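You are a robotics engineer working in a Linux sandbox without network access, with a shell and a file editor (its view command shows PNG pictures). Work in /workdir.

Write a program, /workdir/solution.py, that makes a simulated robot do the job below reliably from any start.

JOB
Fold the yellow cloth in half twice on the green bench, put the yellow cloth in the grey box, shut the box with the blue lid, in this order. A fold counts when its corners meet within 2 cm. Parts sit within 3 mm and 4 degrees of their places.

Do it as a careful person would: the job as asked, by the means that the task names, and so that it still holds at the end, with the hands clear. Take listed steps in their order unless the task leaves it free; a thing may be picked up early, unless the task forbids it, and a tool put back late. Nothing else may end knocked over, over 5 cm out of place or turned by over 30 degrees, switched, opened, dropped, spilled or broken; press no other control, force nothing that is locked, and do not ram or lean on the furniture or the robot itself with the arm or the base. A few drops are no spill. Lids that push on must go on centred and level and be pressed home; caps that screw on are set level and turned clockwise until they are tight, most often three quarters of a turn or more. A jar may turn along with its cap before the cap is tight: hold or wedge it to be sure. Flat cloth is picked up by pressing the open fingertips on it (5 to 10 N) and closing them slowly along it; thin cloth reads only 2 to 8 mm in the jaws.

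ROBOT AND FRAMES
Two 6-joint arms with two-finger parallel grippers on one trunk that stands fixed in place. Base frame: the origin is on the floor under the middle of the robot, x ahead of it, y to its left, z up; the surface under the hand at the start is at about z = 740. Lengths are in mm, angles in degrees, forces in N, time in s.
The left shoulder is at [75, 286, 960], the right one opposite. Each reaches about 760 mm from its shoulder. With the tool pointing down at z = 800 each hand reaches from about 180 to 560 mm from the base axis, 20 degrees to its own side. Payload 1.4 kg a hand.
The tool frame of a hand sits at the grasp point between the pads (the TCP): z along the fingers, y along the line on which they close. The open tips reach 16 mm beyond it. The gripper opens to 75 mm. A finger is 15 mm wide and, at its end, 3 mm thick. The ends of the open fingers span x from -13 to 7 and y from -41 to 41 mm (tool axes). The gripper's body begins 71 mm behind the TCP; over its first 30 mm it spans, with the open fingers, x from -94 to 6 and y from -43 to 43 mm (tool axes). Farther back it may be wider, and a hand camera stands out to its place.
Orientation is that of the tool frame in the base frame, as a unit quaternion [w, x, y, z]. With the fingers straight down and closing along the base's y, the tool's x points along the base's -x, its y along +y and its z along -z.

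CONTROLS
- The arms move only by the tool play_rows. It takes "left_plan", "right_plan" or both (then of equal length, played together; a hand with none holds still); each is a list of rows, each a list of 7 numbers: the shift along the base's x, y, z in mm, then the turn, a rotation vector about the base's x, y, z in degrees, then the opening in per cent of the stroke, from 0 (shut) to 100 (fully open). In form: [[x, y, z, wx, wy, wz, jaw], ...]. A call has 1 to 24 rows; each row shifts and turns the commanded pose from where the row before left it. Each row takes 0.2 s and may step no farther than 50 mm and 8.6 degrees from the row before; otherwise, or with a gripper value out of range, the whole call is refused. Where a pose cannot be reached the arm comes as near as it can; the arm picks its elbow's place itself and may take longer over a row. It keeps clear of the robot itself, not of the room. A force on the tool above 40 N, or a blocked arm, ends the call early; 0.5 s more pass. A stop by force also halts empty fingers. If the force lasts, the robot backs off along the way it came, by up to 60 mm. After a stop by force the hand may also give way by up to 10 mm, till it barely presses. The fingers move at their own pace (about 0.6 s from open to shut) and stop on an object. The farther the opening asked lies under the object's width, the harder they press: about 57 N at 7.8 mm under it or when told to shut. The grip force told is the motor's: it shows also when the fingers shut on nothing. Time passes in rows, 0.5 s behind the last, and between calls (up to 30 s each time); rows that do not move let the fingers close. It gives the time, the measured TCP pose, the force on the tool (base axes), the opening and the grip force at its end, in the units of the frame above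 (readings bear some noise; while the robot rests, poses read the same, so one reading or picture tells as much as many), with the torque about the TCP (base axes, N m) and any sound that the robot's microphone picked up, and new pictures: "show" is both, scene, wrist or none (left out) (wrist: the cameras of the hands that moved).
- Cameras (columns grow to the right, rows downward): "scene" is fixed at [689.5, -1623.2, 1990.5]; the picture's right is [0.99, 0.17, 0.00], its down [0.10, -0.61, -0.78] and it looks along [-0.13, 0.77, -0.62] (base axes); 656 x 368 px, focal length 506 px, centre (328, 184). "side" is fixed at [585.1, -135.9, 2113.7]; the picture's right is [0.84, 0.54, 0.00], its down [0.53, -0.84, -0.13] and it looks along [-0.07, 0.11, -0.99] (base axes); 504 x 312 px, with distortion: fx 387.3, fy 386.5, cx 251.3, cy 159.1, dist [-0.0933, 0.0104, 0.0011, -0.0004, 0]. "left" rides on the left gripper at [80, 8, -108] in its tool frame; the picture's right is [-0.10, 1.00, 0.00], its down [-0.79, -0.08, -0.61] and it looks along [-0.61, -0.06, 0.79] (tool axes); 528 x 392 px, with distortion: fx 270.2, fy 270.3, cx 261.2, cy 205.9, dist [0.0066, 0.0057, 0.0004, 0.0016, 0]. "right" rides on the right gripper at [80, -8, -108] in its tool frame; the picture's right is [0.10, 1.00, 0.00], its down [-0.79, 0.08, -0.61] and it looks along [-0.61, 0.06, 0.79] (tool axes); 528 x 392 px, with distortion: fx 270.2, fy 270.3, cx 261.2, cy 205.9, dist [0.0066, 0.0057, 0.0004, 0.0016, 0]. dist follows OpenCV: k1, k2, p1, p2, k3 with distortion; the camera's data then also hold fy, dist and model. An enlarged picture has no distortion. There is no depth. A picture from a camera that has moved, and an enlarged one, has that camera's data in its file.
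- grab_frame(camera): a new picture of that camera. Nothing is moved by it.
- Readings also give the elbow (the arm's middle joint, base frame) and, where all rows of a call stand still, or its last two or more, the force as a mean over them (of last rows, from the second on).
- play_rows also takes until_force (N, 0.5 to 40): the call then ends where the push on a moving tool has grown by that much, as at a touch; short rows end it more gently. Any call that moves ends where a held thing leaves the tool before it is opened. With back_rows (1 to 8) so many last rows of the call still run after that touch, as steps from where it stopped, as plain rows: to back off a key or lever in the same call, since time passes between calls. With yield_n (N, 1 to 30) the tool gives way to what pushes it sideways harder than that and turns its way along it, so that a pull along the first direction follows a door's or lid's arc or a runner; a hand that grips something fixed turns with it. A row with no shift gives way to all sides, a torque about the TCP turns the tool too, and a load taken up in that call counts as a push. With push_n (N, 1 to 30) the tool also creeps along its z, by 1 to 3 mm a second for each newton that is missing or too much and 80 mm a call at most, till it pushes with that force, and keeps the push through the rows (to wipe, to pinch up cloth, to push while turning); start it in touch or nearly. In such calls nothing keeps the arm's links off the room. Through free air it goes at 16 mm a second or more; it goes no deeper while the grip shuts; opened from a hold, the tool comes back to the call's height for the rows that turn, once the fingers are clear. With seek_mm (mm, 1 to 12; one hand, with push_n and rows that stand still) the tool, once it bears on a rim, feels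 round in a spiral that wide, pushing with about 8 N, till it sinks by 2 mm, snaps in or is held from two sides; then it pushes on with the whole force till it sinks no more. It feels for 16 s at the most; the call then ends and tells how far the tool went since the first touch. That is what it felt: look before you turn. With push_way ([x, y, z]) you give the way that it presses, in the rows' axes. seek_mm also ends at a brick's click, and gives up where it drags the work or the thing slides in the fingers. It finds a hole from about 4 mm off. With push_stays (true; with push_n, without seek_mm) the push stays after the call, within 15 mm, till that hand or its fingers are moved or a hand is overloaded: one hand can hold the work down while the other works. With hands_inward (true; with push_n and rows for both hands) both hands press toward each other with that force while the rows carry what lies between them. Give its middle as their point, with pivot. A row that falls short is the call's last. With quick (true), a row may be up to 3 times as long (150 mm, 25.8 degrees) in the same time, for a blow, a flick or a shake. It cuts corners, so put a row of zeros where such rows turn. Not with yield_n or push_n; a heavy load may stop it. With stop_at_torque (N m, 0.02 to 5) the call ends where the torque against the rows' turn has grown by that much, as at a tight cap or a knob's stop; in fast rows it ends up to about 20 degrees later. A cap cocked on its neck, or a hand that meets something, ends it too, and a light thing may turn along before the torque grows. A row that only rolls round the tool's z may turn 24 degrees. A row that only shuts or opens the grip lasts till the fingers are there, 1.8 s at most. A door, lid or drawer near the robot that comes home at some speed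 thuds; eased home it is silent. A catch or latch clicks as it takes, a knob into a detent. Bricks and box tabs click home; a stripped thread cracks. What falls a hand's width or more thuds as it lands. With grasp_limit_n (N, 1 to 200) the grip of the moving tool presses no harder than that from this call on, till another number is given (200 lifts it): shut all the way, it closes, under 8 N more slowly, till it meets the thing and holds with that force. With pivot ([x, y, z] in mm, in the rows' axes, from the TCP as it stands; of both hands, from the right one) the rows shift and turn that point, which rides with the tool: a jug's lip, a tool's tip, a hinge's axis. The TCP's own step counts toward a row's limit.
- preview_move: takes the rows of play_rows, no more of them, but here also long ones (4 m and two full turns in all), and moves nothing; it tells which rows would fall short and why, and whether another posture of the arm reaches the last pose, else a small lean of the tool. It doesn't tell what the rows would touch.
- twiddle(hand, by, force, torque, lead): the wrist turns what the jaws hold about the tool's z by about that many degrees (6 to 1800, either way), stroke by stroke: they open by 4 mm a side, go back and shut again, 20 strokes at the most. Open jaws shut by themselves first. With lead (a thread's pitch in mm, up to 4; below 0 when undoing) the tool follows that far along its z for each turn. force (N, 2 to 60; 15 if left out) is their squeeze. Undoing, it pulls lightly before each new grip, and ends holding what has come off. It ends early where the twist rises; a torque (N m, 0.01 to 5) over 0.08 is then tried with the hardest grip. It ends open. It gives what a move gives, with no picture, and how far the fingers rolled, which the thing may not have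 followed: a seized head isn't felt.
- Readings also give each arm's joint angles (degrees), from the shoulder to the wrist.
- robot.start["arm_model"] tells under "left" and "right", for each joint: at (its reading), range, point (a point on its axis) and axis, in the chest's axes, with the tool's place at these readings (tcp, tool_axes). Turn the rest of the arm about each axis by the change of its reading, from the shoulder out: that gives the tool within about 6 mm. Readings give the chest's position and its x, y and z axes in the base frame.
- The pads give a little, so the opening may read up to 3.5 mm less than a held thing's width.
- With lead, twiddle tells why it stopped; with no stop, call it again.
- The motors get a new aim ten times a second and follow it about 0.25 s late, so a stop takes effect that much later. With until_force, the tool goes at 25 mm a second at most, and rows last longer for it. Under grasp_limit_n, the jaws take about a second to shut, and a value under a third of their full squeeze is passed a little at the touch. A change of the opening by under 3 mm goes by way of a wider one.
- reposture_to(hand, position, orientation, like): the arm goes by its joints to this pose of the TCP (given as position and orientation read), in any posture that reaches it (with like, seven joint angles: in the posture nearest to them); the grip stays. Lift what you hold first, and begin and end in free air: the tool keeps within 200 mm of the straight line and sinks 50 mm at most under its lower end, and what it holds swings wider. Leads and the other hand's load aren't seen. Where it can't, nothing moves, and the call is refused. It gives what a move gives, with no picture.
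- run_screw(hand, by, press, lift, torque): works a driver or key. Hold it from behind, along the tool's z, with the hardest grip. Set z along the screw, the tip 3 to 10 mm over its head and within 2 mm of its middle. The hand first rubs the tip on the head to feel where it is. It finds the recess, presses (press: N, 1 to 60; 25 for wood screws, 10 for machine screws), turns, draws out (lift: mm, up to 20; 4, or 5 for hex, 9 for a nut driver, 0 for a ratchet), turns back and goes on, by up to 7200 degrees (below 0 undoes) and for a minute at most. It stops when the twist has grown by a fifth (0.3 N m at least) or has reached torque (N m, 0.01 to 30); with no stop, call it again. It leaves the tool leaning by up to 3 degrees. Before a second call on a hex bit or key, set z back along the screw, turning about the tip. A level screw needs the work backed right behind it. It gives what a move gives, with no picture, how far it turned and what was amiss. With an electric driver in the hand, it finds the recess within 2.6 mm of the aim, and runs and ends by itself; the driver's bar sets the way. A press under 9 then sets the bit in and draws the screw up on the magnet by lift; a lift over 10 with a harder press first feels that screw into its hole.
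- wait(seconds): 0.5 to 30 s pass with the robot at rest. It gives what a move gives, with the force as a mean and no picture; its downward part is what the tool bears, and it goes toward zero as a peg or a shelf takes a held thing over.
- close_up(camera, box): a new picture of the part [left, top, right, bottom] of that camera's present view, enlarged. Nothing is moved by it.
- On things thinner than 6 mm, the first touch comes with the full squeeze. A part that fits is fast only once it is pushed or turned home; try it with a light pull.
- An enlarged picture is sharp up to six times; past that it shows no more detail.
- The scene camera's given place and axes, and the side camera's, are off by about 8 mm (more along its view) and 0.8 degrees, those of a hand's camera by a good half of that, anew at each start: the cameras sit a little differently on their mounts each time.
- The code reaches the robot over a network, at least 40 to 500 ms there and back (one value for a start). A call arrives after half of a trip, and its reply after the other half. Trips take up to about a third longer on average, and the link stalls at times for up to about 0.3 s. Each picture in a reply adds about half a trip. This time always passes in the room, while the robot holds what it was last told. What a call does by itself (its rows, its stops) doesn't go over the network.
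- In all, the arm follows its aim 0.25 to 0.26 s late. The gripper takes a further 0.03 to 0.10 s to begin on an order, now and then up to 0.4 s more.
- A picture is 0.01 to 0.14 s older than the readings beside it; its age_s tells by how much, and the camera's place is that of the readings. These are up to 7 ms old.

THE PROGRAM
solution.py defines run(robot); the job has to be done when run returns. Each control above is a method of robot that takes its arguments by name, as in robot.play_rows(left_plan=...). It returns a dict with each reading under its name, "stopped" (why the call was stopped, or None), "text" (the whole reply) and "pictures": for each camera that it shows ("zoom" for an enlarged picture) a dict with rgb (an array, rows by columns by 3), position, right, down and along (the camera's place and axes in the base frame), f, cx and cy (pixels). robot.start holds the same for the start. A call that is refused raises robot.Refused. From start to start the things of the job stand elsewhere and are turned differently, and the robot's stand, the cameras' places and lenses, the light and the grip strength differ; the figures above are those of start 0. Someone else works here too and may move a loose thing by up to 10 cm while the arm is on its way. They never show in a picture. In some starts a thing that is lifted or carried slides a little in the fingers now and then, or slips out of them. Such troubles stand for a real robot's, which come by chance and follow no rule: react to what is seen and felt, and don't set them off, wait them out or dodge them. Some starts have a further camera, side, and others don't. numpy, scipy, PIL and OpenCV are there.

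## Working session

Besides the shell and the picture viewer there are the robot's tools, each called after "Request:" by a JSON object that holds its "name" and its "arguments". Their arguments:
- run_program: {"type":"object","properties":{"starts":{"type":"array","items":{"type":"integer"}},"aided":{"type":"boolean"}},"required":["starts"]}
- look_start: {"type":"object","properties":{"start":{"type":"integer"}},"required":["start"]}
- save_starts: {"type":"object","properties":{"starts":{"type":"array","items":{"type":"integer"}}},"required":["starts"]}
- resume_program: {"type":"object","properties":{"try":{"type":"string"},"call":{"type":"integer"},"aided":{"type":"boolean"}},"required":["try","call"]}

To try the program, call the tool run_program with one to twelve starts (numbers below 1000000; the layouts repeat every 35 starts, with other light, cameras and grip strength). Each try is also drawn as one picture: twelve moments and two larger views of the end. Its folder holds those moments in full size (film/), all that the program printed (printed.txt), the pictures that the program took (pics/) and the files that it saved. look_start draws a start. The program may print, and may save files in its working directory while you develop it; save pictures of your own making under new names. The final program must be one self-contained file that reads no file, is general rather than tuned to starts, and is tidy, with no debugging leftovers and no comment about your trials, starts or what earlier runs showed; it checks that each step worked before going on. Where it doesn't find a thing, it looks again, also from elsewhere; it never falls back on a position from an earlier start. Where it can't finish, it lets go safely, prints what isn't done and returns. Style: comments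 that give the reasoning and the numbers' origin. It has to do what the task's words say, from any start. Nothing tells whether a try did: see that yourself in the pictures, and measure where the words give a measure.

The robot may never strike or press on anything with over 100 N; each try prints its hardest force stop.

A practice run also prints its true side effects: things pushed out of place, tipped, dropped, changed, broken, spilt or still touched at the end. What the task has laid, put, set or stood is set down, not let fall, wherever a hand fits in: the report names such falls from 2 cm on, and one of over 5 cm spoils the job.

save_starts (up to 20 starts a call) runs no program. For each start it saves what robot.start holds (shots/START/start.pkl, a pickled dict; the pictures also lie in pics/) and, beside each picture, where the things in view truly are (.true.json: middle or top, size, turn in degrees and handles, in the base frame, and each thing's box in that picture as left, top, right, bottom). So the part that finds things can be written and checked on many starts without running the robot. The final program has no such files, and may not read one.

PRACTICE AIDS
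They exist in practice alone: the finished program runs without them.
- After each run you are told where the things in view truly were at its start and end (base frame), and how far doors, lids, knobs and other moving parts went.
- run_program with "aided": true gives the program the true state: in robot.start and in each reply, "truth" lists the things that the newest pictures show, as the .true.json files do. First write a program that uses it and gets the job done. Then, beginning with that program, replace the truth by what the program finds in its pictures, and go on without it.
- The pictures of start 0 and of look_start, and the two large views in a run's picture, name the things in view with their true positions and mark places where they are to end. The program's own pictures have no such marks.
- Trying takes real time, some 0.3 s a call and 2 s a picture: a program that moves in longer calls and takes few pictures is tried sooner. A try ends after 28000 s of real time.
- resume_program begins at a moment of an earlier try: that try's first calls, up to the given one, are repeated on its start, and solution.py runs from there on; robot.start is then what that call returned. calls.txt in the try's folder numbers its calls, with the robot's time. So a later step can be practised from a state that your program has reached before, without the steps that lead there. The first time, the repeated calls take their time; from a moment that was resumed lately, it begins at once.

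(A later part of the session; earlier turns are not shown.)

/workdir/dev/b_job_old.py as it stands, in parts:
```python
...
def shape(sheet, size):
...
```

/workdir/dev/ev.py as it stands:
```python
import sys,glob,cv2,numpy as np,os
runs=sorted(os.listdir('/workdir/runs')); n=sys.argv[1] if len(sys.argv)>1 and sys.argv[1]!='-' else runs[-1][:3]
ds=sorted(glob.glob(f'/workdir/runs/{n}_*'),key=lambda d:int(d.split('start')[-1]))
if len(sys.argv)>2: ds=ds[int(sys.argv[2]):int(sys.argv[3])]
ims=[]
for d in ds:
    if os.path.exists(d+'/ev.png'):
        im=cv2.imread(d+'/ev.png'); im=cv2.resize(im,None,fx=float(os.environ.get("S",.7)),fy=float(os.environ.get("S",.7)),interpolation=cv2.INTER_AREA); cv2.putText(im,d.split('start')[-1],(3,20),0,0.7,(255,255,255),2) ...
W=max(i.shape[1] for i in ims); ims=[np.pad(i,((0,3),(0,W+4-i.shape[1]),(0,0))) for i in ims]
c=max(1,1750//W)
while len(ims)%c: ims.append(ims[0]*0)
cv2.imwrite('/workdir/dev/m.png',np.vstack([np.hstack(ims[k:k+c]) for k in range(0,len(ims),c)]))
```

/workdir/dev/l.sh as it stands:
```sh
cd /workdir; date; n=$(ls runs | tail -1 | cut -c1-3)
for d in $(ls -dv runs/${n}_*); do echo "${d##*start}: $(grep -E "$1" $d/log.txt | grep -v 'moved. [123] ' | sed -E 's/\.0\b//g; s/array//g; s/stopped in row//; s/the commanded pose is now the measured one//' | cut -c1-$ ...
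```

```bash
cd /workdir && sed -n 421,702p src/a_base.py; cat src/b_job.py
```

```text
    def square(x):
        sides = np.linalg.norm(x.reshape(4, 2) - np.roll(x.reshape(4, 2), 1, axis=0), axis=1)
        return np.r_[(sides - sides.mean()) / 4, (np.linalg.norm(x[:2] - x[4:6]) - np.linalg.norm(x[2:4] - x[6:])) / 10]

    def anchor_block(arm):
        angles = np.mean([view.angles for view in views if view.arm is arm], axis=0)
        read, moments = arm.chain(angles)[0], arm.moments(angles)
        return lambda x: (arm.chain(angles + arm.slack(angles, x, moments))[0] + x[15:] - read) / 4

    blocks += [(square, np.arange(8))] + [(anchor_block(arm), own[arm]) for arm in arms]
    for view in views:
        play = sum(map(len, mean)) + np.arange(6)
        mean.append(np.zeros(6))
        sigma.append(PLAY)
        pixels = view.cloth_border()
        near = np.linalg.norm(view.on_level(pixels, bench) - corners.mean(axis=0), axis=1) < 300
        edges.append((edge_block(view, view.rays(pixels[near]), view.arm.moments(view.angles)),
                      np.r_[np.arange(shape), own[view.arm], play]))
        blocks += [(apex_block(view, sign, view.rays([pixel])[0]), own[view.arm])
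                   for sign, pixel in finger_apexes(view).items()]
    x = fit(edges + blocks, np.concatenate(mean), np.concatenate(sigma), [60, 40, 25, 15, 10, 6, 4, 3, 2, 2, 2, 2])
    for arm in arms:
        arm.errors = x[own[arm]]
    misses = [np.percentile(np.abs(f(x[i])), 75) * 0.7 if len(f(x[i])) else 0.0 for f, i in edges]
    play = np.abs([x[i[-6:]] / PLAY for _, i in edges]).max()
    note("calibrate", x[8], np.round(misses, 2).tolist(), play, len(blocks) - 3)  #D
    return Sheet(np.c_[x[:8].reshape(4, 2), np.full(4, x[8])], x[9:shape].reshape(4, -1)), max(misses) < 1.5 and play < 4


def spot_slab(views, slab, height, least=0.25):
    """Rough pose of the box or lid: a square rimmed with its colour, with green all round it."""
    counts = np.zeros((3, GRID[..., 0].size))
    for view in views:
        pixels = view.pixels(GRID + UP * height)
        counts += [view.at(mask, pixels) for mask in (getattr(view, slab.colour), view.yellow, view.green)]
    seen = counts.sum(axis=0).reshape(GRID.shape[:2]) > 0
    own, yellow, green = (counts / (counts.sum(axis=0) + 1e-6)).reshape(3, *GRID.shape[:2]).astype(np.float32)
    reach = np.arange(-38, 39) * CELL
    offsets = np.stack(np.meshgrid(reach, reach, 0.0, indexing="ij"), -1)[:, :, 0]
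    best = 0.0, None
    for yaw in range(-42, 48, 6):
        out = np.abs(offsets @ turn(UP * yaw)).max(axis=-1) - slab.half
        score = 1.0
        for share, low, high in ((own + yellow, -slab.half - 1, -2), (own, -18, -2), (green + 0.4 * ~seen, 2, 18)):
            zone = ((out > low) & (out < high)).astype(np.float32)
            score = score * cv2.filter2D(share.astype(np.float32), -1, zone / zone.sum(), borderType=cv2.BORDER_CONSTANT)
        if score.max() > best[0]:
            best = score.max(), (GRID.reshape(-1, 3)[score.argmax()] + UP * height, turn(UP * yaw))
    note("spot", slab.name, best[0], best[1] and (best[1][0], bearing(best[1][1][:, 0])))  #D
    return best[1] if best[0] > least else None


def trace_slab(views, slab, guess, sigma, gate=25.0):
    """Fits the silhouette; gives the pose and how many of the four sides were seen to fit."""
    rays = [view.rays(view.rim(slab.colour)) @ view.axes.T for view in views]
    eyes = np.vstack([np.tile(view.place, (len(own), 1)) for view, own in zip(views, rays)])
    rays = np.vstack(rays)
    steep = rays[:, 2] < -0.3
    eyes, rays = eyes[steep], rays[steep]

    def pose(x):
        return guess[0] + x[:3], turn(x[3:]) @ guess[1]

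    def grazes(x):
        place, rot = pose(x)
        start, way = (eyes - place) @ rot, rays @ rot
        depth = (np.linspace(0, -slab.depth, 2 + int(slab.depth / 6)) - start[:, 2:]) / way[:, 2:]
        points = start[:, None, :2] + way[:, None, :2] * depth[..., None]
        corner = np.abs(points) - (slab.half - slab.radius)
        out = np.linalg.norm(np.maximum(corner, 0), axis=-1) + np.minimum(corner.max(axis=-1), 0) - slab.radius
        return out.min(axis=1), points[np.arange(len(out)), out.argmin(axis=1)]

    near = np.abs(grazes(np.zeros(6))[0]) < gate
    eyes, rays = eyes[near], rays[near]
    x = fit([(lambda x: grazes(x)[0], np.arange(6))], np.zeros(6), sigma, [15, 10, 6, 3, 2, 1, 1, 0.7])
    out, points = grazes(x)
    points = points[np.abs(out) < 1.5]
    sides = np.bincount(np.round(np.arctan2(points[:, 1], points[:, 0]) / (np.pi / 2)).astype(int) % 4, minlength=4)
    note("trace", slab.name, pose(x)[0], turn_vector(pose(x)[1]), sides, len(out), np.round(np.median(np.abs(out)), 2) if len(out) else None)  #D
    return pose(x), int((sides >= 10).sum())


def between(a, b, t):
    return a[0] + t * (b[0] - a[0]), turn(t * turn_vector(b[1] @ a[1].T)) @ a[1]


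def viewpoint(arm, target, distance, yaw, tilt=0.0, ahead=22.0):
    """A pose from which the hand camera sees the target, `ahead` degrees off the tool's z."""
    outward = heading(bearing(target - arm.base))
    for spare in (20, 0):
        for extra in range(0, 60, 5):
            rot = turn(np.cross(outward, UP) * extra) @ hand_axes(yaw, tilt)
            sight = rot @ [-np.sin(np.radians(ahead)), 0, np.cos(np.radians(ahead))]
            tip = target - distance * sight + rot @ (TIP - arm.mount[0])
            if arm.reaches(tip, rot) and arm.reaches(tip + spare * outward, rot):
                return tip, rot
    return None


class Rig:
    def __init__(self, robot):
        self.robot = robot
        self.left, self.right = self.arms = [Arm(name, robot.start) for name in ("left", "right")]
        self.fixed = [name for name in ("scene", "side") if name in robot.start["pictures"]]
        self.bench = 740.0
        self.reply = robot.start
        self.free = np.zeros(GRID.shape[:2], bool)
        self.places = {"cloth": None, "box": None, "lid": None}
        self.size = None

    def play(self, commands, jaws=None, **options):
        """commands: arm -> list of commanded poses, one for each row."""
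        count, done = len(next(iter(commands.values()))), 0
        while done < count:
            part, plans = range(done, min(done + 24, count)), {}
            for arm, poses in commands.items():
                rows = plans[arm.name + "_plan"] = []
                for k in part:
                    arm.jaw = arm.jaw if jaws is None else jaws[k]
                    step = np.r_[poses[k][0] - arm.command[0], turn_vector(poses[k][1] @ arm.command[1].T)]
                    step /= max(1.0, np.linalg.norm(step[:3]) / 49, np.linalg.norm(step[3:]) / 8.5)
                    rows.append([*step.tolist(), float(np.clip(100 * arm.jaw / STROKE, 0, 100))])
                    arm.command = arm.command[0] + step[:3], turn(step[3:]) @ arm.command[1]
            self.reply = self.robot.play_rows(**plans, **options)
            for arm in self.arms:
                arm.read(self.reply)
            stopped, done = self.reply["stopped"] or "", part.stop
            if stopped or "out of reach" in self.reply["text"]:
                note("STOPPED", self.reply["time_s"], [k.replace("out of reach, approached as far as the arm can","short")[:105] for k in self.reply["text"].split("\n") if not re.match("(left|right|chest|time)[_ ][a-z_ ]*:|stops so|.*joints allow", k)], [a.width for a in commands])  #D
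                far = any(float(mm) > 12 for mm in re.findall(r"short by ([\d.]+) mm", self.reply["text"]))
                far = far or any(np.linalg.norm(arm.chain(arm.angles)[0] - arm.command[0]) > 40 for arm in commands) and not stopped
                for arm in commands:
                    if stopped or far or arm.name + " hand out of reach" in self.reply["text"]:
                        arm.command, arm.adrift = arm.chain(arm.angles)[:2], True
                row = re.search(r"row (\d+)", stopped)
                if row and "left the tool" in stopped and all(arm.width > EMPTY for arm in commands):
                    done = min(part.start + int(row.group(1)), count - 1)
                elif stopped or far:
                    return False
        return True

    def follow(self, tracks, speed, jaw=None, **options):
        """tracks: arm -> commanded poses to pass through; speed in mm/s."""
        tracks = {arm: [arm.command] + list(track) for arm, track in tracks.items()}
        cost = np.max([[max(np.linalg.norm(b[0] - a[0]) / (0.2 * speed),
                            np.linalg.norm(turn_vector(b[1] @ a[1].T)) / min(8.0, 0.1 * speed), 1e-6)
                        for a, b in zip(track, track[1:])] for track in tracks.values()], axis=0)
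        marks = np.r_[0, np.cumsum(cost)]
        pace = np.ones(int(np.ceil(marks[-1])) + 1)
        pace[0] = pace[-1] = 0.5
        where = np.interp(np.cumsum(pace) / pace.sum() * marks[-1], marks, np.arange(len(marks)))
        legs = np.minimum(where.astype(int), len(cost) - 1)
        commands = {arm: [between(track[k], track[k + 1], w - k) for k, w in zip(legs, where)]
                    for arm, track in tracks.items()}
        return self.play(commands, None if jaw is None else [jaw] * len(where), **options)

    def move(self, stations, speed=100.0, jaw=None):
        """stations: a list of dicts arm -> (tip, axes), passed in straight lines."""
        if not self.follow({arm: [arm.order(*poses[arm]) for poses in stations] for arm in stations[0]}, speed, jaw):
            raise Trouble("a move was cut short")

    def swing(self, goals, jaw=None, speed=220.0):
        tracks = {}
        for arm, (tip, rot) in goals.items():
            arm.trim = np.zeros(6)
            goal = arm.aim(tip, rot)
            track = [arm.chain(arm.angles + t * (goal - arm.angles))[:2] for t in np.linspace(0, 1, 9)]
            floor = min(track[0][0][2], track[-1][0][2])
            tracks[arm] = [(place + UP * max(0.0, floor - place[2]), axes) for place, axes in track[1:]]
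        if not self.follow(tracks, speed, jaw):
            return False
        for arm in goals:
            if arm.adrift:
                self.anchor(arm)
        return True

    def travel(self, goals, jaw=None):
        for speed in (220.0, 150.0, 100.0):
            if self.swing(goals, jaw, speed):
                return
            if self.reply["stopped"]:
                break
        raise Trouble("a hand did not get to its place")

    def allows(self, stations):
        """Asks the robot whether it would pass these stations clear of itself."""
        plans = {}
        for arm in stations[0]:
            if any(arm.solve(poses[arm][0] - poses[arm][1] @ TIP, poses[arm][1]) is None for poses in stations):
                return False
            track = [arm.command] + [arm.order(*poses[arm]) for poses in stations]
            plans[arm.name + "_plan"] = [[*(b[0] - a[0]).tolist(), *turn_vector(b[1] @ a[1].T).tolist(), min(100.0, 100 * arm.jaw / STROKE)]
                                         for a, b in zip(track, track[1:])]
        text = self.robot.preview_move(**plans)["text"]
        if "fall short" in text: note("preview", text[:150])  #D
        return "fall short" not in text

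    def anchor(self, arm):
        x, y, z, w = Rotation.from_matrix(arm.command[1]).as_quat()
        try:
            self.reply = self.robot.reposture_to(hand=arm.name, position=arm.command[0].tolist(), orientation=[w, x, y, z],
                                                 like=self.reply[arm.name + "_joint angles"])
        except self.robot.Refused:
            return
        arm.read(self.reply)
        arm.adrift = False

    def settle(self, poses, tolerance=1.0):
        for _ in range(3):
            off = {arm: pose for arm, pose in poses.items()
                   if np.linalg.norm((arm.tip() - pose[0]) * [1, 1, 0.5]) > tolerance
                   or np.linalg.norm(turn_vector(arm.pose()[1] @ pose[1].T)) > 0.5 * tolerance}
            if not off:
                break
            for arm, pose in off.items():
                arm.trim = np.clip(arm.trim + 0.8 * (arm.aim(*pose) - arm.angles), -2, 2)
            self.play({arm: [arm.order(*pose)] * 2 for arm, pose in off.items()})
        show(self, "settled", list(poses), poses)  #D

    def press(self, poses, force):
        tracks = {arm: [arm.order(tip - UP, rot), arm.order(tip, rot, -force * UP)] for arm, (tip, rot) in poses.items()}
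        if not self.follow(tracks, 40.0):
            raise Trouble("the hand met something on its way down")

    def hold(self, arms, jaws):
        return self.play({arm: [arm.command] * len(jaws) for arm in arms}, jaws)

    def home(self, arm):
        return np.array([280.0, arm.side * 330.0, self.bench + 220]), hand_axes()

    def look(self, arm):
        return View(self.robot.grab_frame(camera=arm.name)["pictures"][arm.name], arm)

    def look_fixed(self):
        return [View(self.robot.grab_frame(camera=name)["pictures"][name]) for name in self.fixed]

    def chart(self, views):
        free, taken = False, False
        for view in views:
            pixels = view.pixels(GRID + UP * self.bench)
            free = free | view.at(view.green | view.yellow, pixels)
            taken = taken | view.at(view.blue | view.grey, pixels)
        self.free = np.where(free | taken, free, self.free.ravel()).reshape(self.free.shape)

    def room(self):
        """A function: how far points lie inside the free part of the bench (below 0: outside)."""
        free = ndimage.binary_closing(self.free, iterations=2)
        depth = CELL * (ndimage.distance_transform_edt(free) - ndimage.distance_transform_edt(~free))
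        return lambda points: ndimage.map_coordinates(depth, ((points - GRID[0, 0])[:, :2] / CELL).T, order=1, mode="nearest")

    def gap(self, points):
        """How near the points come to the box, the lid or its knob."""
        least = np.inf
        for slab in (BOX, LID):
            pose = self.places[slab.name]
            if pose is not None:
                local = (points - pose[0]) @ pose[1]
                for half, top in ((slab.half, 0.0), (KNOB, slab.knob)):
                    out = np.c_[np.abs(local[:, :2]) - half, local[:, 2] - top]
                    least = min(least, (np.linalg.norm(np.maximum(out, 0), axis=1) + np.minimum(out.max(axis=1), 0)).min())
        return least


def hull(stations, jaw):
    """Points on the outside of the hands at these stations."""
    local = np.array([(x, sign * max(half, jaw / 2 + 4), z) for z, low, high, half in HULL
                      for x in np.linspace(low, high, 5) for sign in (-1, 0, 1)]) - TIP
    return np.vstack([tip + local @ rot.T for poses in stations for tip, rot in poses.values()])


def eased(poses):
    return {arm: (tip, arm.ease(tip, rot)[0]) for arm, (tip, rot) in poses.items()}


def shifted(poses, shift):
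    return {arm: (tip + shift, rot) for arm, (tip, rot) in poses.items()}


def raised(poses, height):
    return eased(shifted(poses, UP * height))



# (forward, outward, distance, yaw, tilt, ahead)
SURVEY = [(0, 120, 380, -10, 0, 18), (0, 120, 330, -95, 0, 20), (60, 130, 260, 45, -10, 15),
          (40, 90, 230, -25, 20, 31), (-90, 160, 260, -50, 0, 15)]
SEARCH = [(400, 150), (600, 150), (400, 400), (600, 400)]


def view_from(rig, goals):
    goals = {arm: goal for arm, goal in goals.items() if goal is not None}
    if goals:
        rig.swing(goals, STROKE)
        rig.hold(list(goals), [STROKE])
    return [rig.look(arm) for arm in goals]


def search(rig, finder):
    """Looks all over the bench till the finder gives something."""
    views = rig.look_fixed()
    for x, y in SEARCH:
        found = finder(views)
        if found is not None:
            return found
        views += view_from(rig, {arm: viewpoint(arm, np.array([x, arm.side * y, rig.bench]), 400, 0) for arm in rig.arms})
    return finder(views)


def note_slabs(rig, views, least):
    rig.chart(views)
    for slab in (BOX, LID):
        rig.places[slab.name] = spot_slab(views, slab, rig.bench + slab.top, least) or rig.places[slab.name]


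def survey(rig):
    for _ in range(3):
        corners = search(rig, lambda views: find_cloth(views, rig.bench))
        if corners is None:
            raise Trouble("the cloth is not to be seen")
        views = []
        for forward, outward, distance, yaw, tilt, ahead in SURVEY:
            views += view_from(rig, {arm: viewpoint(arm, corners.mean(axis=0) + [forward, arm.side * outward, 0],
                                                    distance, arm.side * yaw, tilt, ahead) for arm in rig.arms})
        corners = find_cloth(views, rig.bench)
        if corners is None:
            continue
        sheet, agreed = calibrate(rig.arms, views, corners, rig.bench)
        if agreed:
            rig.bench = sheet.middle[2]
            for view in views:
                view.place, view.axes = view.arm.camera(view.angles)
            note_slabs(rig, views, 0.25)
            rig.places["cloth"], rig.size = sheet.middle, sheet.lengths.mean()
            return sheet
        for arm in rig.arms:
            arm.errors = ERROR_MEAN.copy()
    raise Trouble("the pictures of the cloth do not agree")


def inspect(rig):
    for _ in range(3):
        middle = rig.places["cloth"]
        views = view_from(rig, {arm: viewpoint(arm, middle + [0, arm.side * 120, 0], 350, -65 * arm.side, ahead=19) for arm in rig.arms})
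        note_slabs(rig, views, 0.45)
        sheet = trace_sheet(views, rig.bench, 10.0)
        if sheet is None:
            corners = search(rig, lambda views: find_cloth(views, rig.bench))
            if corners is None:
                break
            rig.places["cloth"] = corners.mean(axis=0)
            continue
        rig.places["cloth"] = sheet.middle
        note("inspect", np.round(sheet.corners[:, :2]).tolist(), sheet.lengths); draw(rig, views, sheet, "inspect")  #D
        if np.linalg.norm(sheet.middle - middle) < 50:
            return sheet
    raise Trouble("the cloth is not to be seen")


def locate(rig, slab, arm, height=None):
    """The box or lid as one hand's camera sees it from above."""
    height = rig.bench + slab.top if height is None else height
    for _ in range(4):
        guess = rig.places[slab.name] or search(rig, lambda views: spot_slab(views, slab, height))
        if guess is None:
            break
        views = view_from(rig, {arm: viewpoint(arm, guess[0], 310, 0, -10, 21)})
        for view in views: keep(view.rgb, "locate")  #D
        pose = rig.places[slab.name] = spot_slab(views, slab, height) if views else None
        if pose is not None and np.linalg.norm(pose[0] - guess[0]) < 40:
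            pose, sides = trace_slab(views, slab, pose, [10, 10, 1.5, 0.2, 0.2, 5])
            if sides >= 3:
                rig.chart(views)
                rig.places[slab.name] = pose
                return pose, views[0]
    raise Trouble(f"the {slab.name} is not to be seen")


def lies_still(views, sheet):
    points = np.array([sheet.on_edge(k, share) - 9 * sheet.normals[k] + 2 * UP for k in range(4) for share in np.linspace(0.1, 0.9, 9)])
    return sum(view.at(view.green, view.pixels(points)).sum() for view in views) < 3


def extent(view, start, way):
    """How far the cloth reaches from a point along a way, or None where its end is hidden."""
    steps = np.arange(40, 200, 1.0)
    pixels = view.pixels(start + np.outer(steps, way))
    yellow, green = view.at(view.yellow, pixels), view.at(view.green, pixels)
    if not yellow.any():
        return None
    last = np.nonzero(yellow)[0].max()
    return steps[last] if green[last:last + 12].any() else None


def edge_shift(view, point, inward, half, height):
    """How far inward of a point the cloth's outline passes, or None where it is not seen there."""
    seen = view.on_level(view.cloth_border(1), point[2] + height) - point
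    seen = seen[(np.abs(seen @ np.cross(UP, inward)) < half) & (np.abs(seen @ inward) < 16)]
    return np.median(seen @ inward) if len(seen) >= 8 else None
```

```bash
cd /workdir && ls runs | tail -14 && W=70 bash dev/l.sh 'VAR|TROUBLE|^extent|^tips|^edge again' | cut -c1-560; ls runs/107_*start5/ runs/107_*start5/film; S=.62 X=2400 python3 dev/ev.py - 0 12
```

```text
106_start33
106_start4
107_start1
107_start10
107_start12
107_start14
107_start18
107_start2
107_start20
107_start31
107_start4
107_start5
107_start7
107_start9
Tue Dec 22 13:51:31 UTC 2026
1: VAR {'al': (-6, -7)}|extent [131, 130, 129, 131] [2.2, 1.9]|edge again left -0.31|edge again right 4.78|extentr [112, 136]|extents [109, 121] 8.5 3.9|edge again left None|TROUBLE fold the cloth has been moved|
2: VAR {'al': (-6, -1)}|extent [128, 131, 128, 129] [2, 1.8]|edge again left 0.23|edge again right 4.19|extentr [129, 124]|extents [115, 125] 8.8 2.8|tips -41.03 [[26, -6], [-14, 3]]|
4: VAR {'al': (-6, -1)}|extent [129, 128, 127, 126] [2.1, 1.8]|edge again left 0.26|edge again right 4.12|extentr [126, 135]|extents [125, 124] 3.2 2.9|tips -38.77 [[26, -12], [5, 5], [-3, 14]]|
5: VAR {'al': (-6, -7)}|extent [132, 129, 129, 127] [2, 2]|edge again left 0.35|edge again right 5.65|extentr [112, 138]|extents [115, 121] 3.3 3.3|TROUBLE fold the cloth is not to be seen|
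7: VAR {'al': (-6, -7)}|extent [132, 127, 127, 129] [2.2, 2.2]|edge again left 4.08|edge again right 10.68|extentr [103, 136]|extents [135, 142] 44.8 2.6|TROUBLE fold the fingers did not get both layers|
9: VAR {'spin': -90, 'al': (6, 7), 'i': 20, 'si': 7}|extent [130, 130, 133, 129] [2.1, 2.1]|edge again left 2.29|edge again right 4.26|extentr [137, 113]|extents [146, 150] 44.9 2.9|TROUBLE fold the fingers did not get both layers|
10: VAR {'al': (-6, -13)}|extent [131, 130, 129, 129] [3.7, 2.6]|edge again left 3.48|edge again right 7.23|extentr [108, 137]|extents [115, 117] 4.3 4|tips -7.83 [[6, 0], [1, 6]]|
12: VAR {'al': (-6, -13)}|extent [130, 129, 127, 129] [2.7, 2.4]|edge again left -0.4|edge again right 8.2|extentr [111, 138]|extents [122, 115] 3.6 3.5|tips 35.91 [[10, -26], [7, 7], [-1, 9]]|
14: VAR {'spin': -90, 'al': (6, 7), 'i': 20, 'si': 2}|extent [132, 127, 133, 129] [2.1, 2.1]|edge again left 3.1|edge again right 4.2|extentr [144, 118]|extents [127, 115] 5.3 1.8|tips -26.92 [[10, 2], [-7, 9], [-10, 11], [-15, 14]]|
18: VAR {'spin': -90, 'al': (6, 0), 'i': 20, 'si': 7}|extent [128, 130, 133, 128] [1.9, 2]|edge again left 1.61|edge again right None|extentr [122, 117]|extents [133, 136] 44.7 3.5|TROUBLE fold the fingers did not get both layers|
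20: VAR {'spin': -90, 'al': (6, 0), 'i': 20, 'si': 13}|extent [130, 126, 131, 125] [2.2, 2.3]|edge again left 2.57|edge again right None|extentr [120, 125]|extents [140, 142] 44.6 2.7|TROUBLE fold the fingers did not get both layers|
31: VAR {'spin': -90, 'al': (6, 7), 'i': 20, 'si': 13}|TROUBLE fold there is no room to lay the cloth|
runs/107_start5/:
calls.txt
ev.png
film
film.png
log.txt
pics
printed.txt
solution.py
z01_inspect_l.png
z02_inspect_r.png
z03_inspect_l.png
z04_inspect_r.png
z05_strip.png
z06_edge.png
z07_edge.png
z08_inspect_l.png
z09_inspect_r.png
z10_inspect_l.png
z11_inspect_r.png
z12_inspect_l.png
z13_inspect_r.png

runs/107_start5/film:
00_0s.png
01_5s.png
02_26s.png
03_40s.png
04_59s.png
05_79s.png
06_95s.png
07_122s.png
08_137s.png
09_157s.png
10_194s.png
11_215s.png
```

View /workdir/dev/m.png

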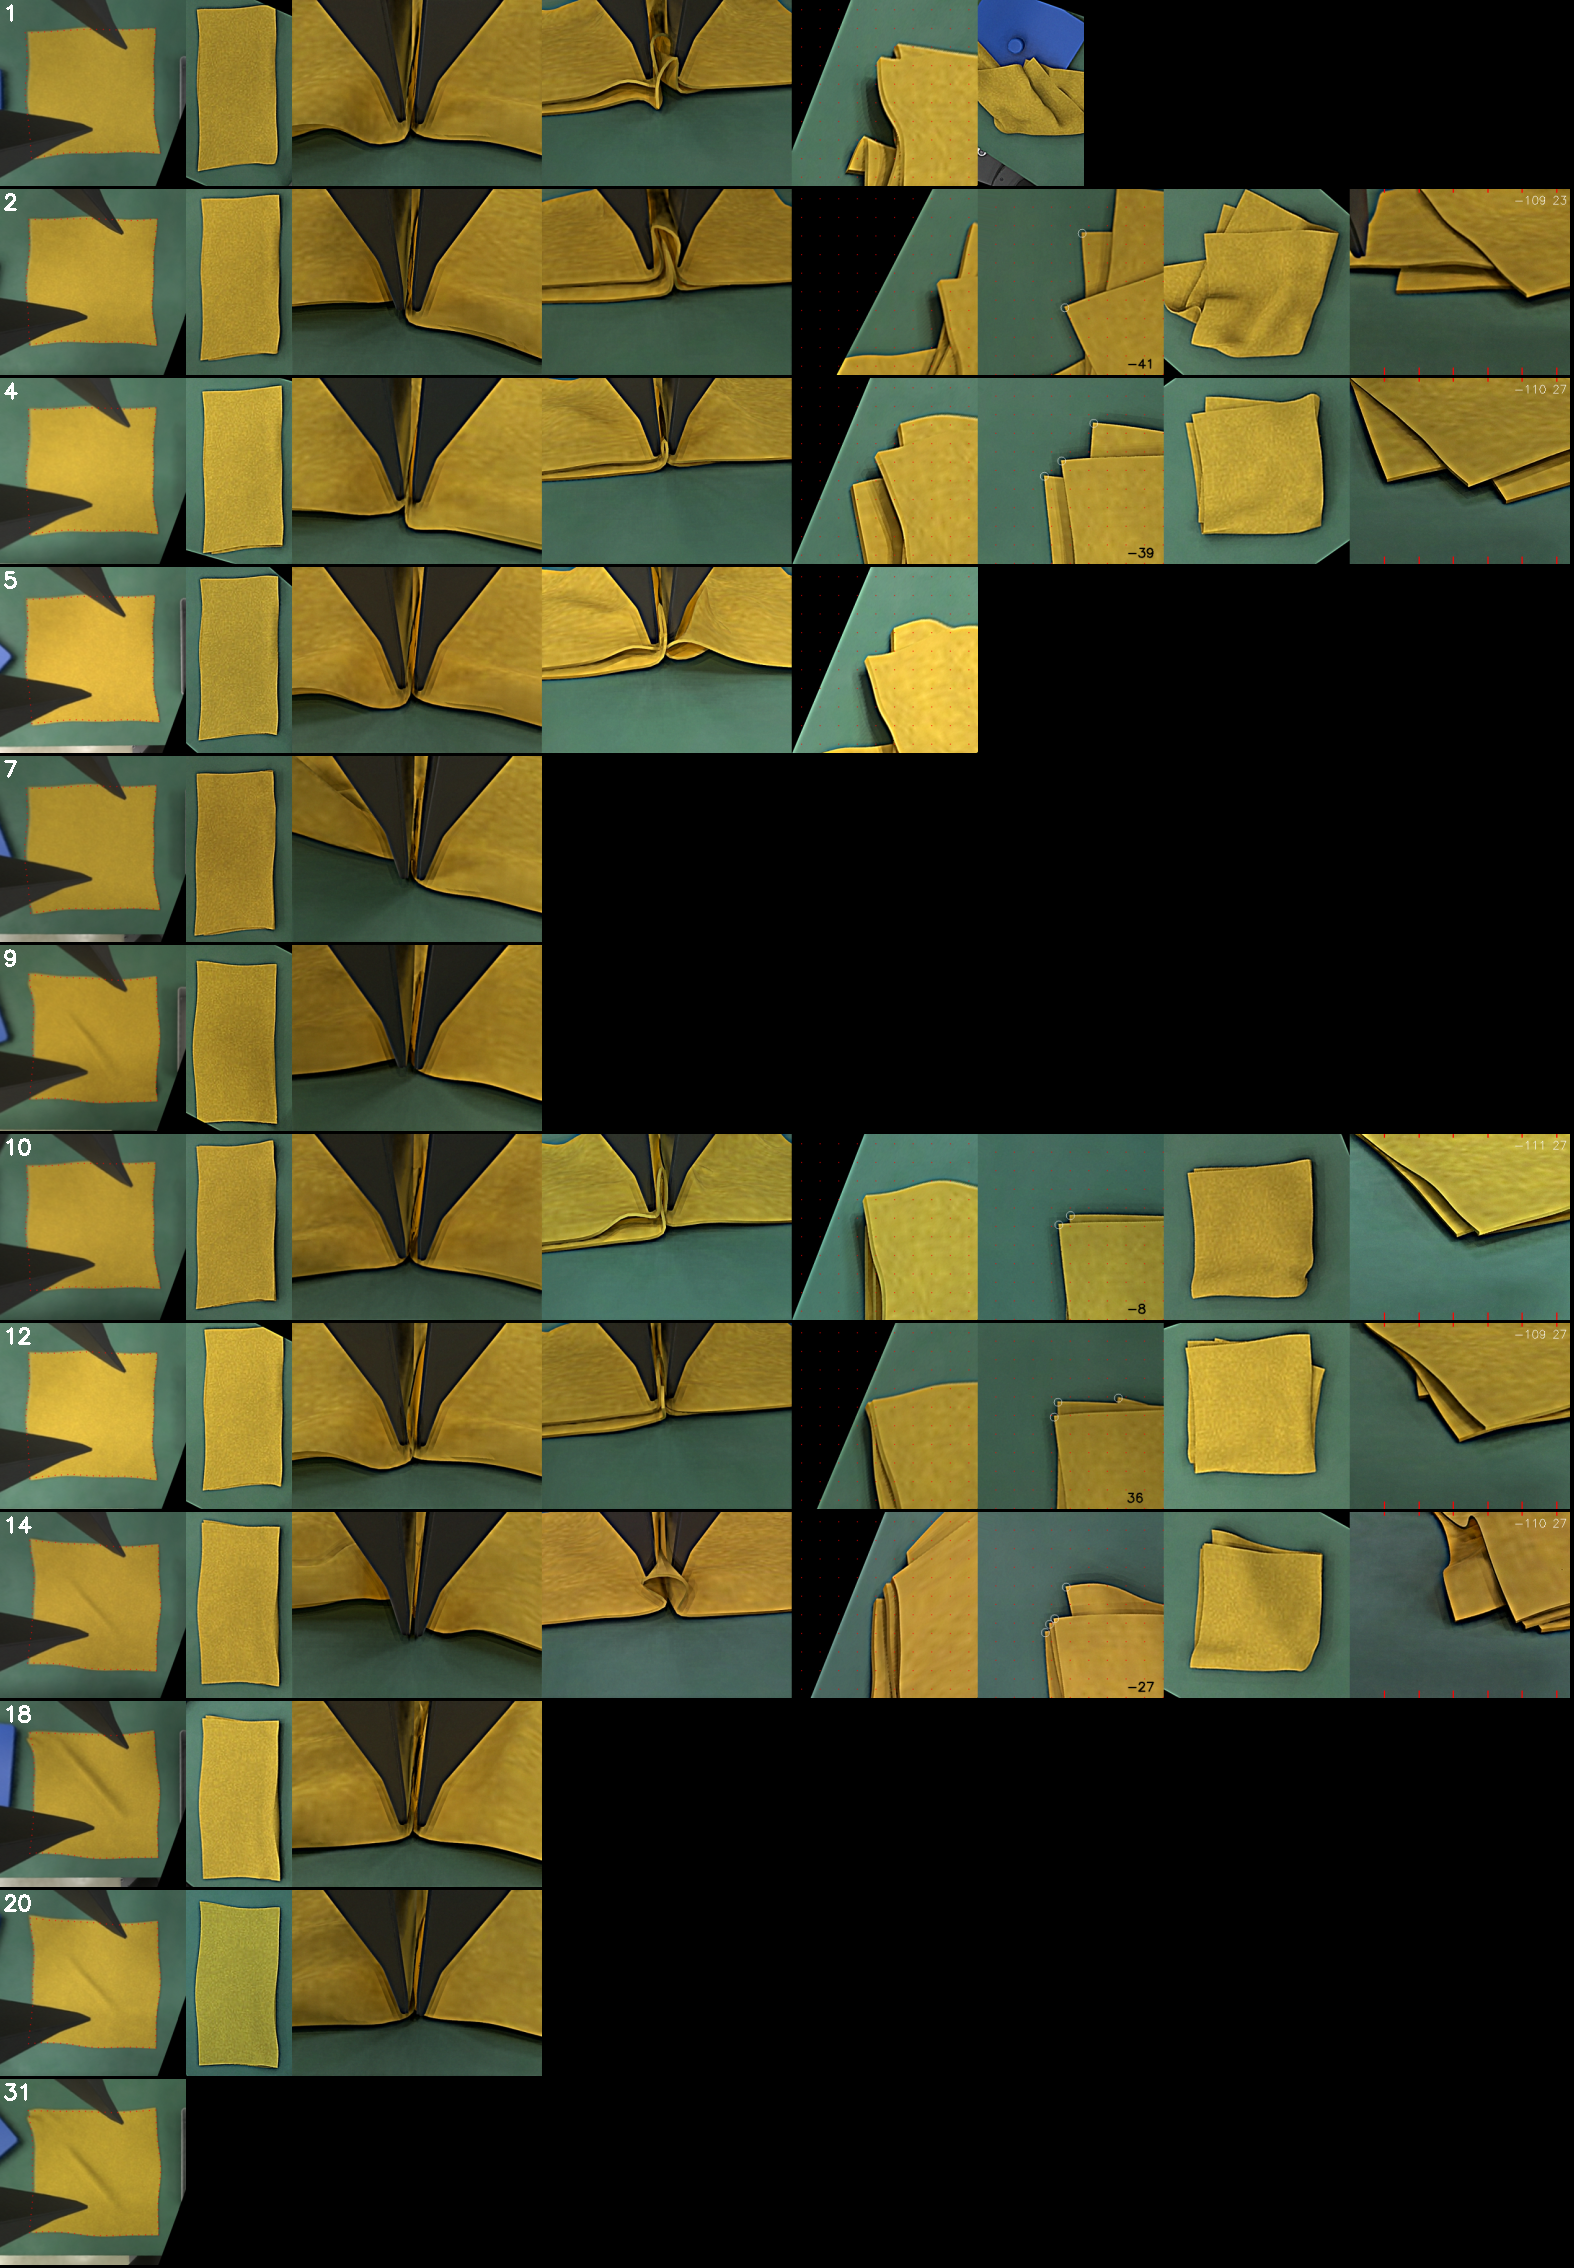

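```bash
cd /workdir && cat dev/ev.py; for d in runs/106_start{2,4,10,11,12,14}; do echo "${d##*start}: $(grep -E 'VAR|TROUBLE|^extent[rs]|^tips|^edge again|^inspect' $d/log.txt | sed -E 's/\.0\b//g; s/inspect \[\[.*\]\]//' | cut -c1-90| tr '\n' '|')"; done; python3 - <<'E'
import cv2,numpy as np
ims=[cv2.imread(f'/workdir/runs/106_start{n}/ev.png') for n in (2,4,10,11,12,14)]
W=max(i.shape[1] for i in ims)
im=np.vstack([np.pad(i,((0,4),(0,W-i.shape[1]),(0,0))) for i in ims]); cv2.imwrite('/workdir/dev/m.png',cv2.resize(im,None,fx=.62,fy=.62,interpolation=cv2.INTER_AREA))
E
grep -E "site|preview|spot" runs/107_start31/log.txt | cut -c1-220
```

```text
import sys,glob,cv2,numpy as np,os
runs=sorted(os.listdir('/workdir/runs')); n=sys.argv[1] if len(sys.argv)>1 and sys.argv[1]!='-' else runs[-1][:3]
ds=sorted(glob.glob(f'/workdir/runs/{n}_*'),key=lambda d:int(d.split('start')[-1]))
if len(sys.argv)>2: ds=ds[int(sys.argv[2]):int(sys.argv[3])]
ims=[]
for d in ds:
    if os.path.exists(d+'/ev.png'):
        im=cv2.imread(d+'/ev.png'); im=cv2.resize(im,None,fx=float(os.environ.get("S",.7)),fy=float(os.environ.get("S",.7)),interpolation=cv2.INTER_AREA); cv2.putText(im,d.split('start')[-1],(3,20),0,0.7,(255,255,255),2); ims.append(im[:,:int(os.environ.get("X",1900))])
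W=max(i.shape[1] for i in ims); ims=[np.pad(i,((0,3),(0,W+4-i.shape[1]),(0,0))) for i in ims]
c=max(1,1750//W)
while len(ims)%c: ims.append(ims[0]*0)
cv2.imwrite('/workdir/dev/m.png',np.vstack([np.hstack(ims[k:k+c]) for k in range(0,len(ims),c)]))
2: VAR {'spin': 90, 'toes': (0, 0), 'sa': 0, 'sb': 0, 'slope1': 0, 'offs': (0, 0)}| [295.9 298.7 296.8 304.9]| [149.  298.8 147.5 308.1]|edge again left 2.75|edge again right 5.15|extents [119, 112] 4.5 4.9| [150.3 155.8 147.8 141.8]|tips 25.96 [[15, -19], [11, -4], [9, 6]]|
4: VAR {'spin': 90, 'toes': (0, 0), 'sa': 0, 'sb': 0, 'slope1': 0, 'offs': (0, 0)}| [295.9 301.  297.4 296.6]| [147.5 299.  147.7 309.8]|edge again left 1.46|edge again right 1.56|extents [126, 112] 3.4 3.3| [144.  153.8 151.7 145.1]|tips 16.21 [[12, -12], [12, 4]]|
10: VAR {'spin': 90, 'toes': (0, 0), 'sa': 0, 'sb': 0, 'slope1': 0, 'offs': (0, 0)}| [297.6 303.3 299.  286.7]| [150.4 300.3 145.4 310.2]|edge again left 1.64|edge again right 5.57|extents [123, 116] 8.3 3.3| [130.8 171.1 147.3 144.4]|tips 17.29 [[14, -11], [7, 5]]|
11: VAR {'spin': 90, 'toes': (16, -32), 'sa': -20, 'sb': -10, 'slope1': 15, 'offs': (0, 0)}| [296.4 302.5 297.  303.6]| [147.3 302.6 147.1 305.1]|edge again left 1.26|edge again right 5.52|extents [121, 126] 11.5 3.1|TROUBLE fold a move was cut short|
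12: VAR {'spin': 90, 'toes': (16, -32), 'sa': -20, 'sb': -10, 'slope1': 15, 'offs': (0, 0)}| [294.  297.5 296.  298.3]| [146.5 302.  145.2 303.5]|edge again left -1.22|edge again right 6.25|extents [124, 105] 7.8 3| [153.1 150.  147.7 145.6]|tips -43.63 [[18, -14], [8, 5], [-9, 6], [-18, 11]]|
14: VAR {'spin': 90, 'toes': (16, -32), 'sa': -20, 'sb': -10, 'slope1': 15, 'offs': (0, 0)}| [298.3 304.5 296.7 285.9]| [147.3 302.8 145.6 306.1]|edge again left 1.44|edge again right 5.92|extents [150, 131] 45.1 2.7|TROUBLE fold the fingers did not get both layers|
spot box 0.52 (array([ 452. , -324. ,  783.7]), 0.0)
spot lid 0.82 (array([516. , 300. , 747.7]), 42.0)
spin site [430.  -10.  738.7] -9.0 -17.5
spot box 0.17 (array([ 456. , -296. ,  783.7]), 0.0)
spot lid 0.73 (array([516. , 296. , 747.7]), 42.0)
```

View /workdir/dev/m.png

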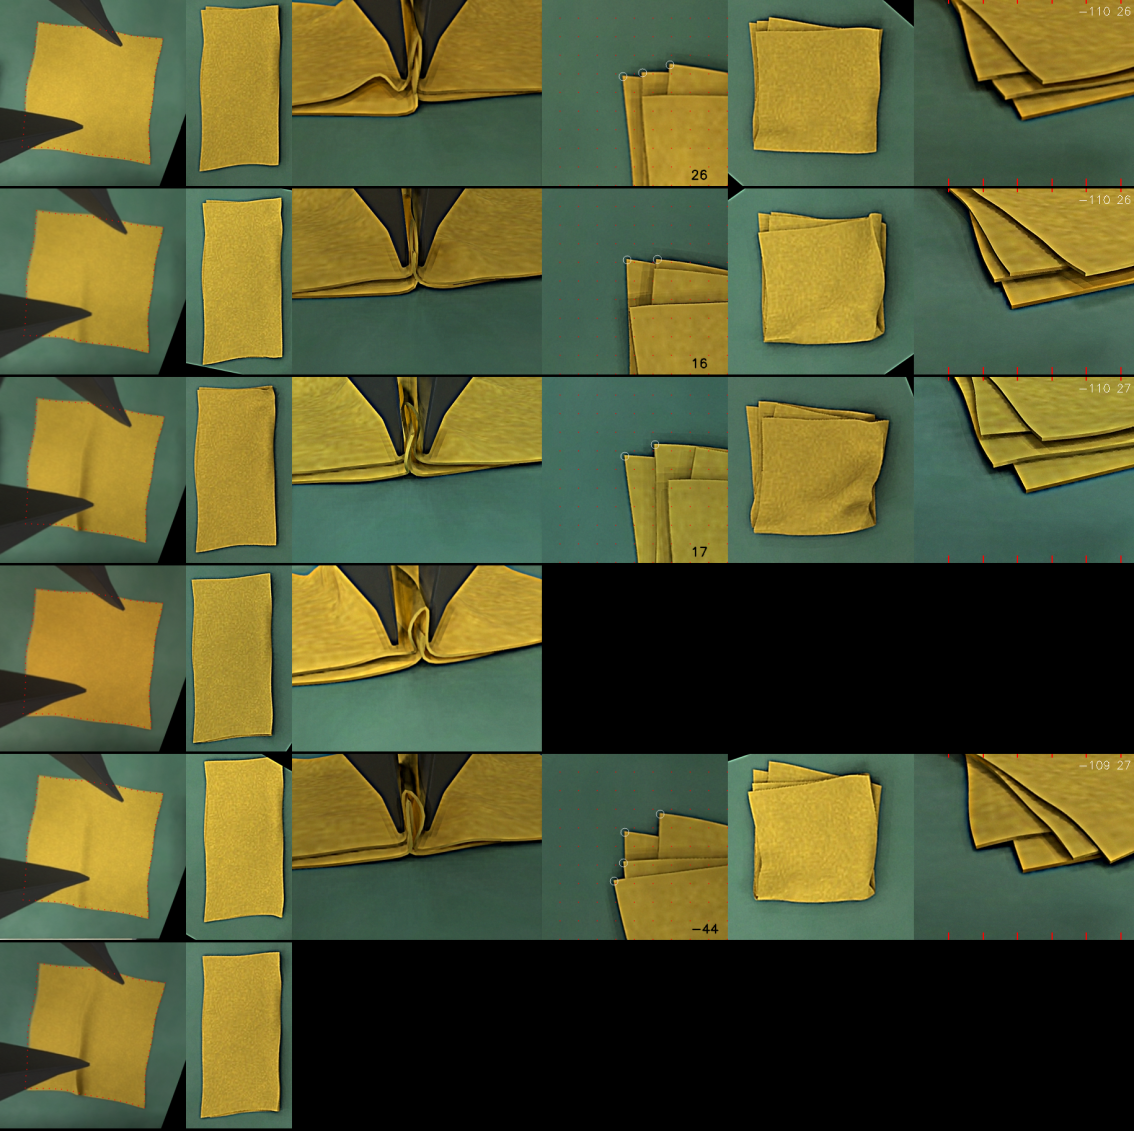

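```bash
cd /workdir && cat dev/off3.py; grep -vE "^settled|^carry" runs/107_start31/log.txt | cut -c1-200 | head -40
```

```text
import pickle,sys,json,glob,os
os.chdir('/tmp')
src=''.join(open('/workdir/src/'+f).read() for f in ('a_base.py','b_job.py','c_cloth.py','d_lid.py','dbg.py'))
exec(src); D.update(pt=(30,12),ct=24); P=D
class R:
    def __init__(s,n): s.start=pickle.load(open(f'/workdir/shots/{n}/start.pkl','rb'))
    def preview_move(s,**k): return {'text':''}
def mk(n):
    rig=Rig(R(n)); t={k['name']:k for f in glob.glob(f'/workdir/shots/{n}/pics/*.true.json') for k in (lambda j:j if isinstance(j,list) else j.get('things',j.get('truth')))(json.load(open(f)))}
    rig.size=303.; 
    for nm,k,z in (('box','grey box',785),('lid','blue lid',749)):
        rig.places[nm]=(np.r_[t[k]['centre'][:2],z],turn(UP*t[k]['yaw']))
    e=t['grey box']['centre'][0]-210
    rig.free=(GRID[...,0]>e)&(rig.free==rig.free)
    for nm,h in (('box',100),('lid',102)):
        p=rig.places[nm]; rig.free&=np.abs(((GRID-p[0])@p[1])[...,:2]).max(-1)>h
    return rig,t
if __name__=='__main__':
    rig,t=mk(int(sys.argv[1])); rig.places['lid'][0][1]-=float(sys.argv[2]); print(rig.places)
    size=rig.size
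    for angle in (-35,-40,-45,-50,-55):
      print(angle)
      for x in range(380,510,20):
        row=''
        for y in range(-100,110,20):
            site=np.array([x,y,740.])
            grips = pair(rig, site + UP, angle + 90, size / 2 - 15, (P["near"], P["far"]))
            g=rig.gap(hull([grips], STROKE))>15; r=in_reach(grips,12)
            path = strip_laying(rig, site, angle, size - 16); path.append(shifted(path[-1], 30 * heading(angle) - 10 * UP))
            if not (g and r): row+='   '+('g' if not g else ' ')+('r' if not r else ' ')+'    '; continue
            st=[max(arm.ease(*pose)[1] for arm,pose in poses.items()) for poses in path]
            row+=f'{max(st):4.0f}/{rig.gap(hull([eased(p) for p in path],30)):3.0f} '
        print(x,row)
cameras ['scene', 'side']
VAR {'spin': -90, 'al': (6, 7), 'i': 20, 'si': 13}
  [moved] 1 0 yellow cloth [427.0, -10.0, 741.0] 
  [moved] 1 0 blue lid [512.0, 299.0, 758.0] 130.0
  [moved] 1 0 grey box [450.0, -320.0, 762.0] -90.0
calibrate 738.66 [0.13, 0.12, 0.15, 0.11, 0.14, 0.12, 0.12, 0.11, 0.13, 0.15] 0.67 11
spot box 0.52 (array([ 452. , -324. ,  783.7]), 0.0)
spot lid 0.82 (array([516. , 300. , 747.7]), 42.0)
bulges [ 4.7 -3.2 -4.7  3.2]
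spin site [430.  -10.  738.7] -9.0 -17.5
  [moved] 28 41.9 yellow cloth [431.0, -17.0, 741.0] 
dragged l 43.4 [531.9  77.6 742.8] err [ 6.4 -7.9  3.1] [-1.6 -1.3  0.1] F [-4.6  2.8  4.6] w 19.8
dragged r 43.4 [ 334.5 -102.6  741.5] err [-0.   2.9  1.8] [0.7 0.4 0.3] F [ 3.1 -1.4  5.7] w 20.2
spot box 0.17 (array([ 456. , -296. ,  783.7]), 0.0)
spot lid 0.73 (array([516. , 296. , 747.7]), 42.0)
inspect [[283.0, -168.0], [578.0, -163.0], [577.0, 139.0], [288.0, 136.0]] [294.5 301.8 288.7 304.7]
TROUBLE fold there is no room to lay the cloth
```

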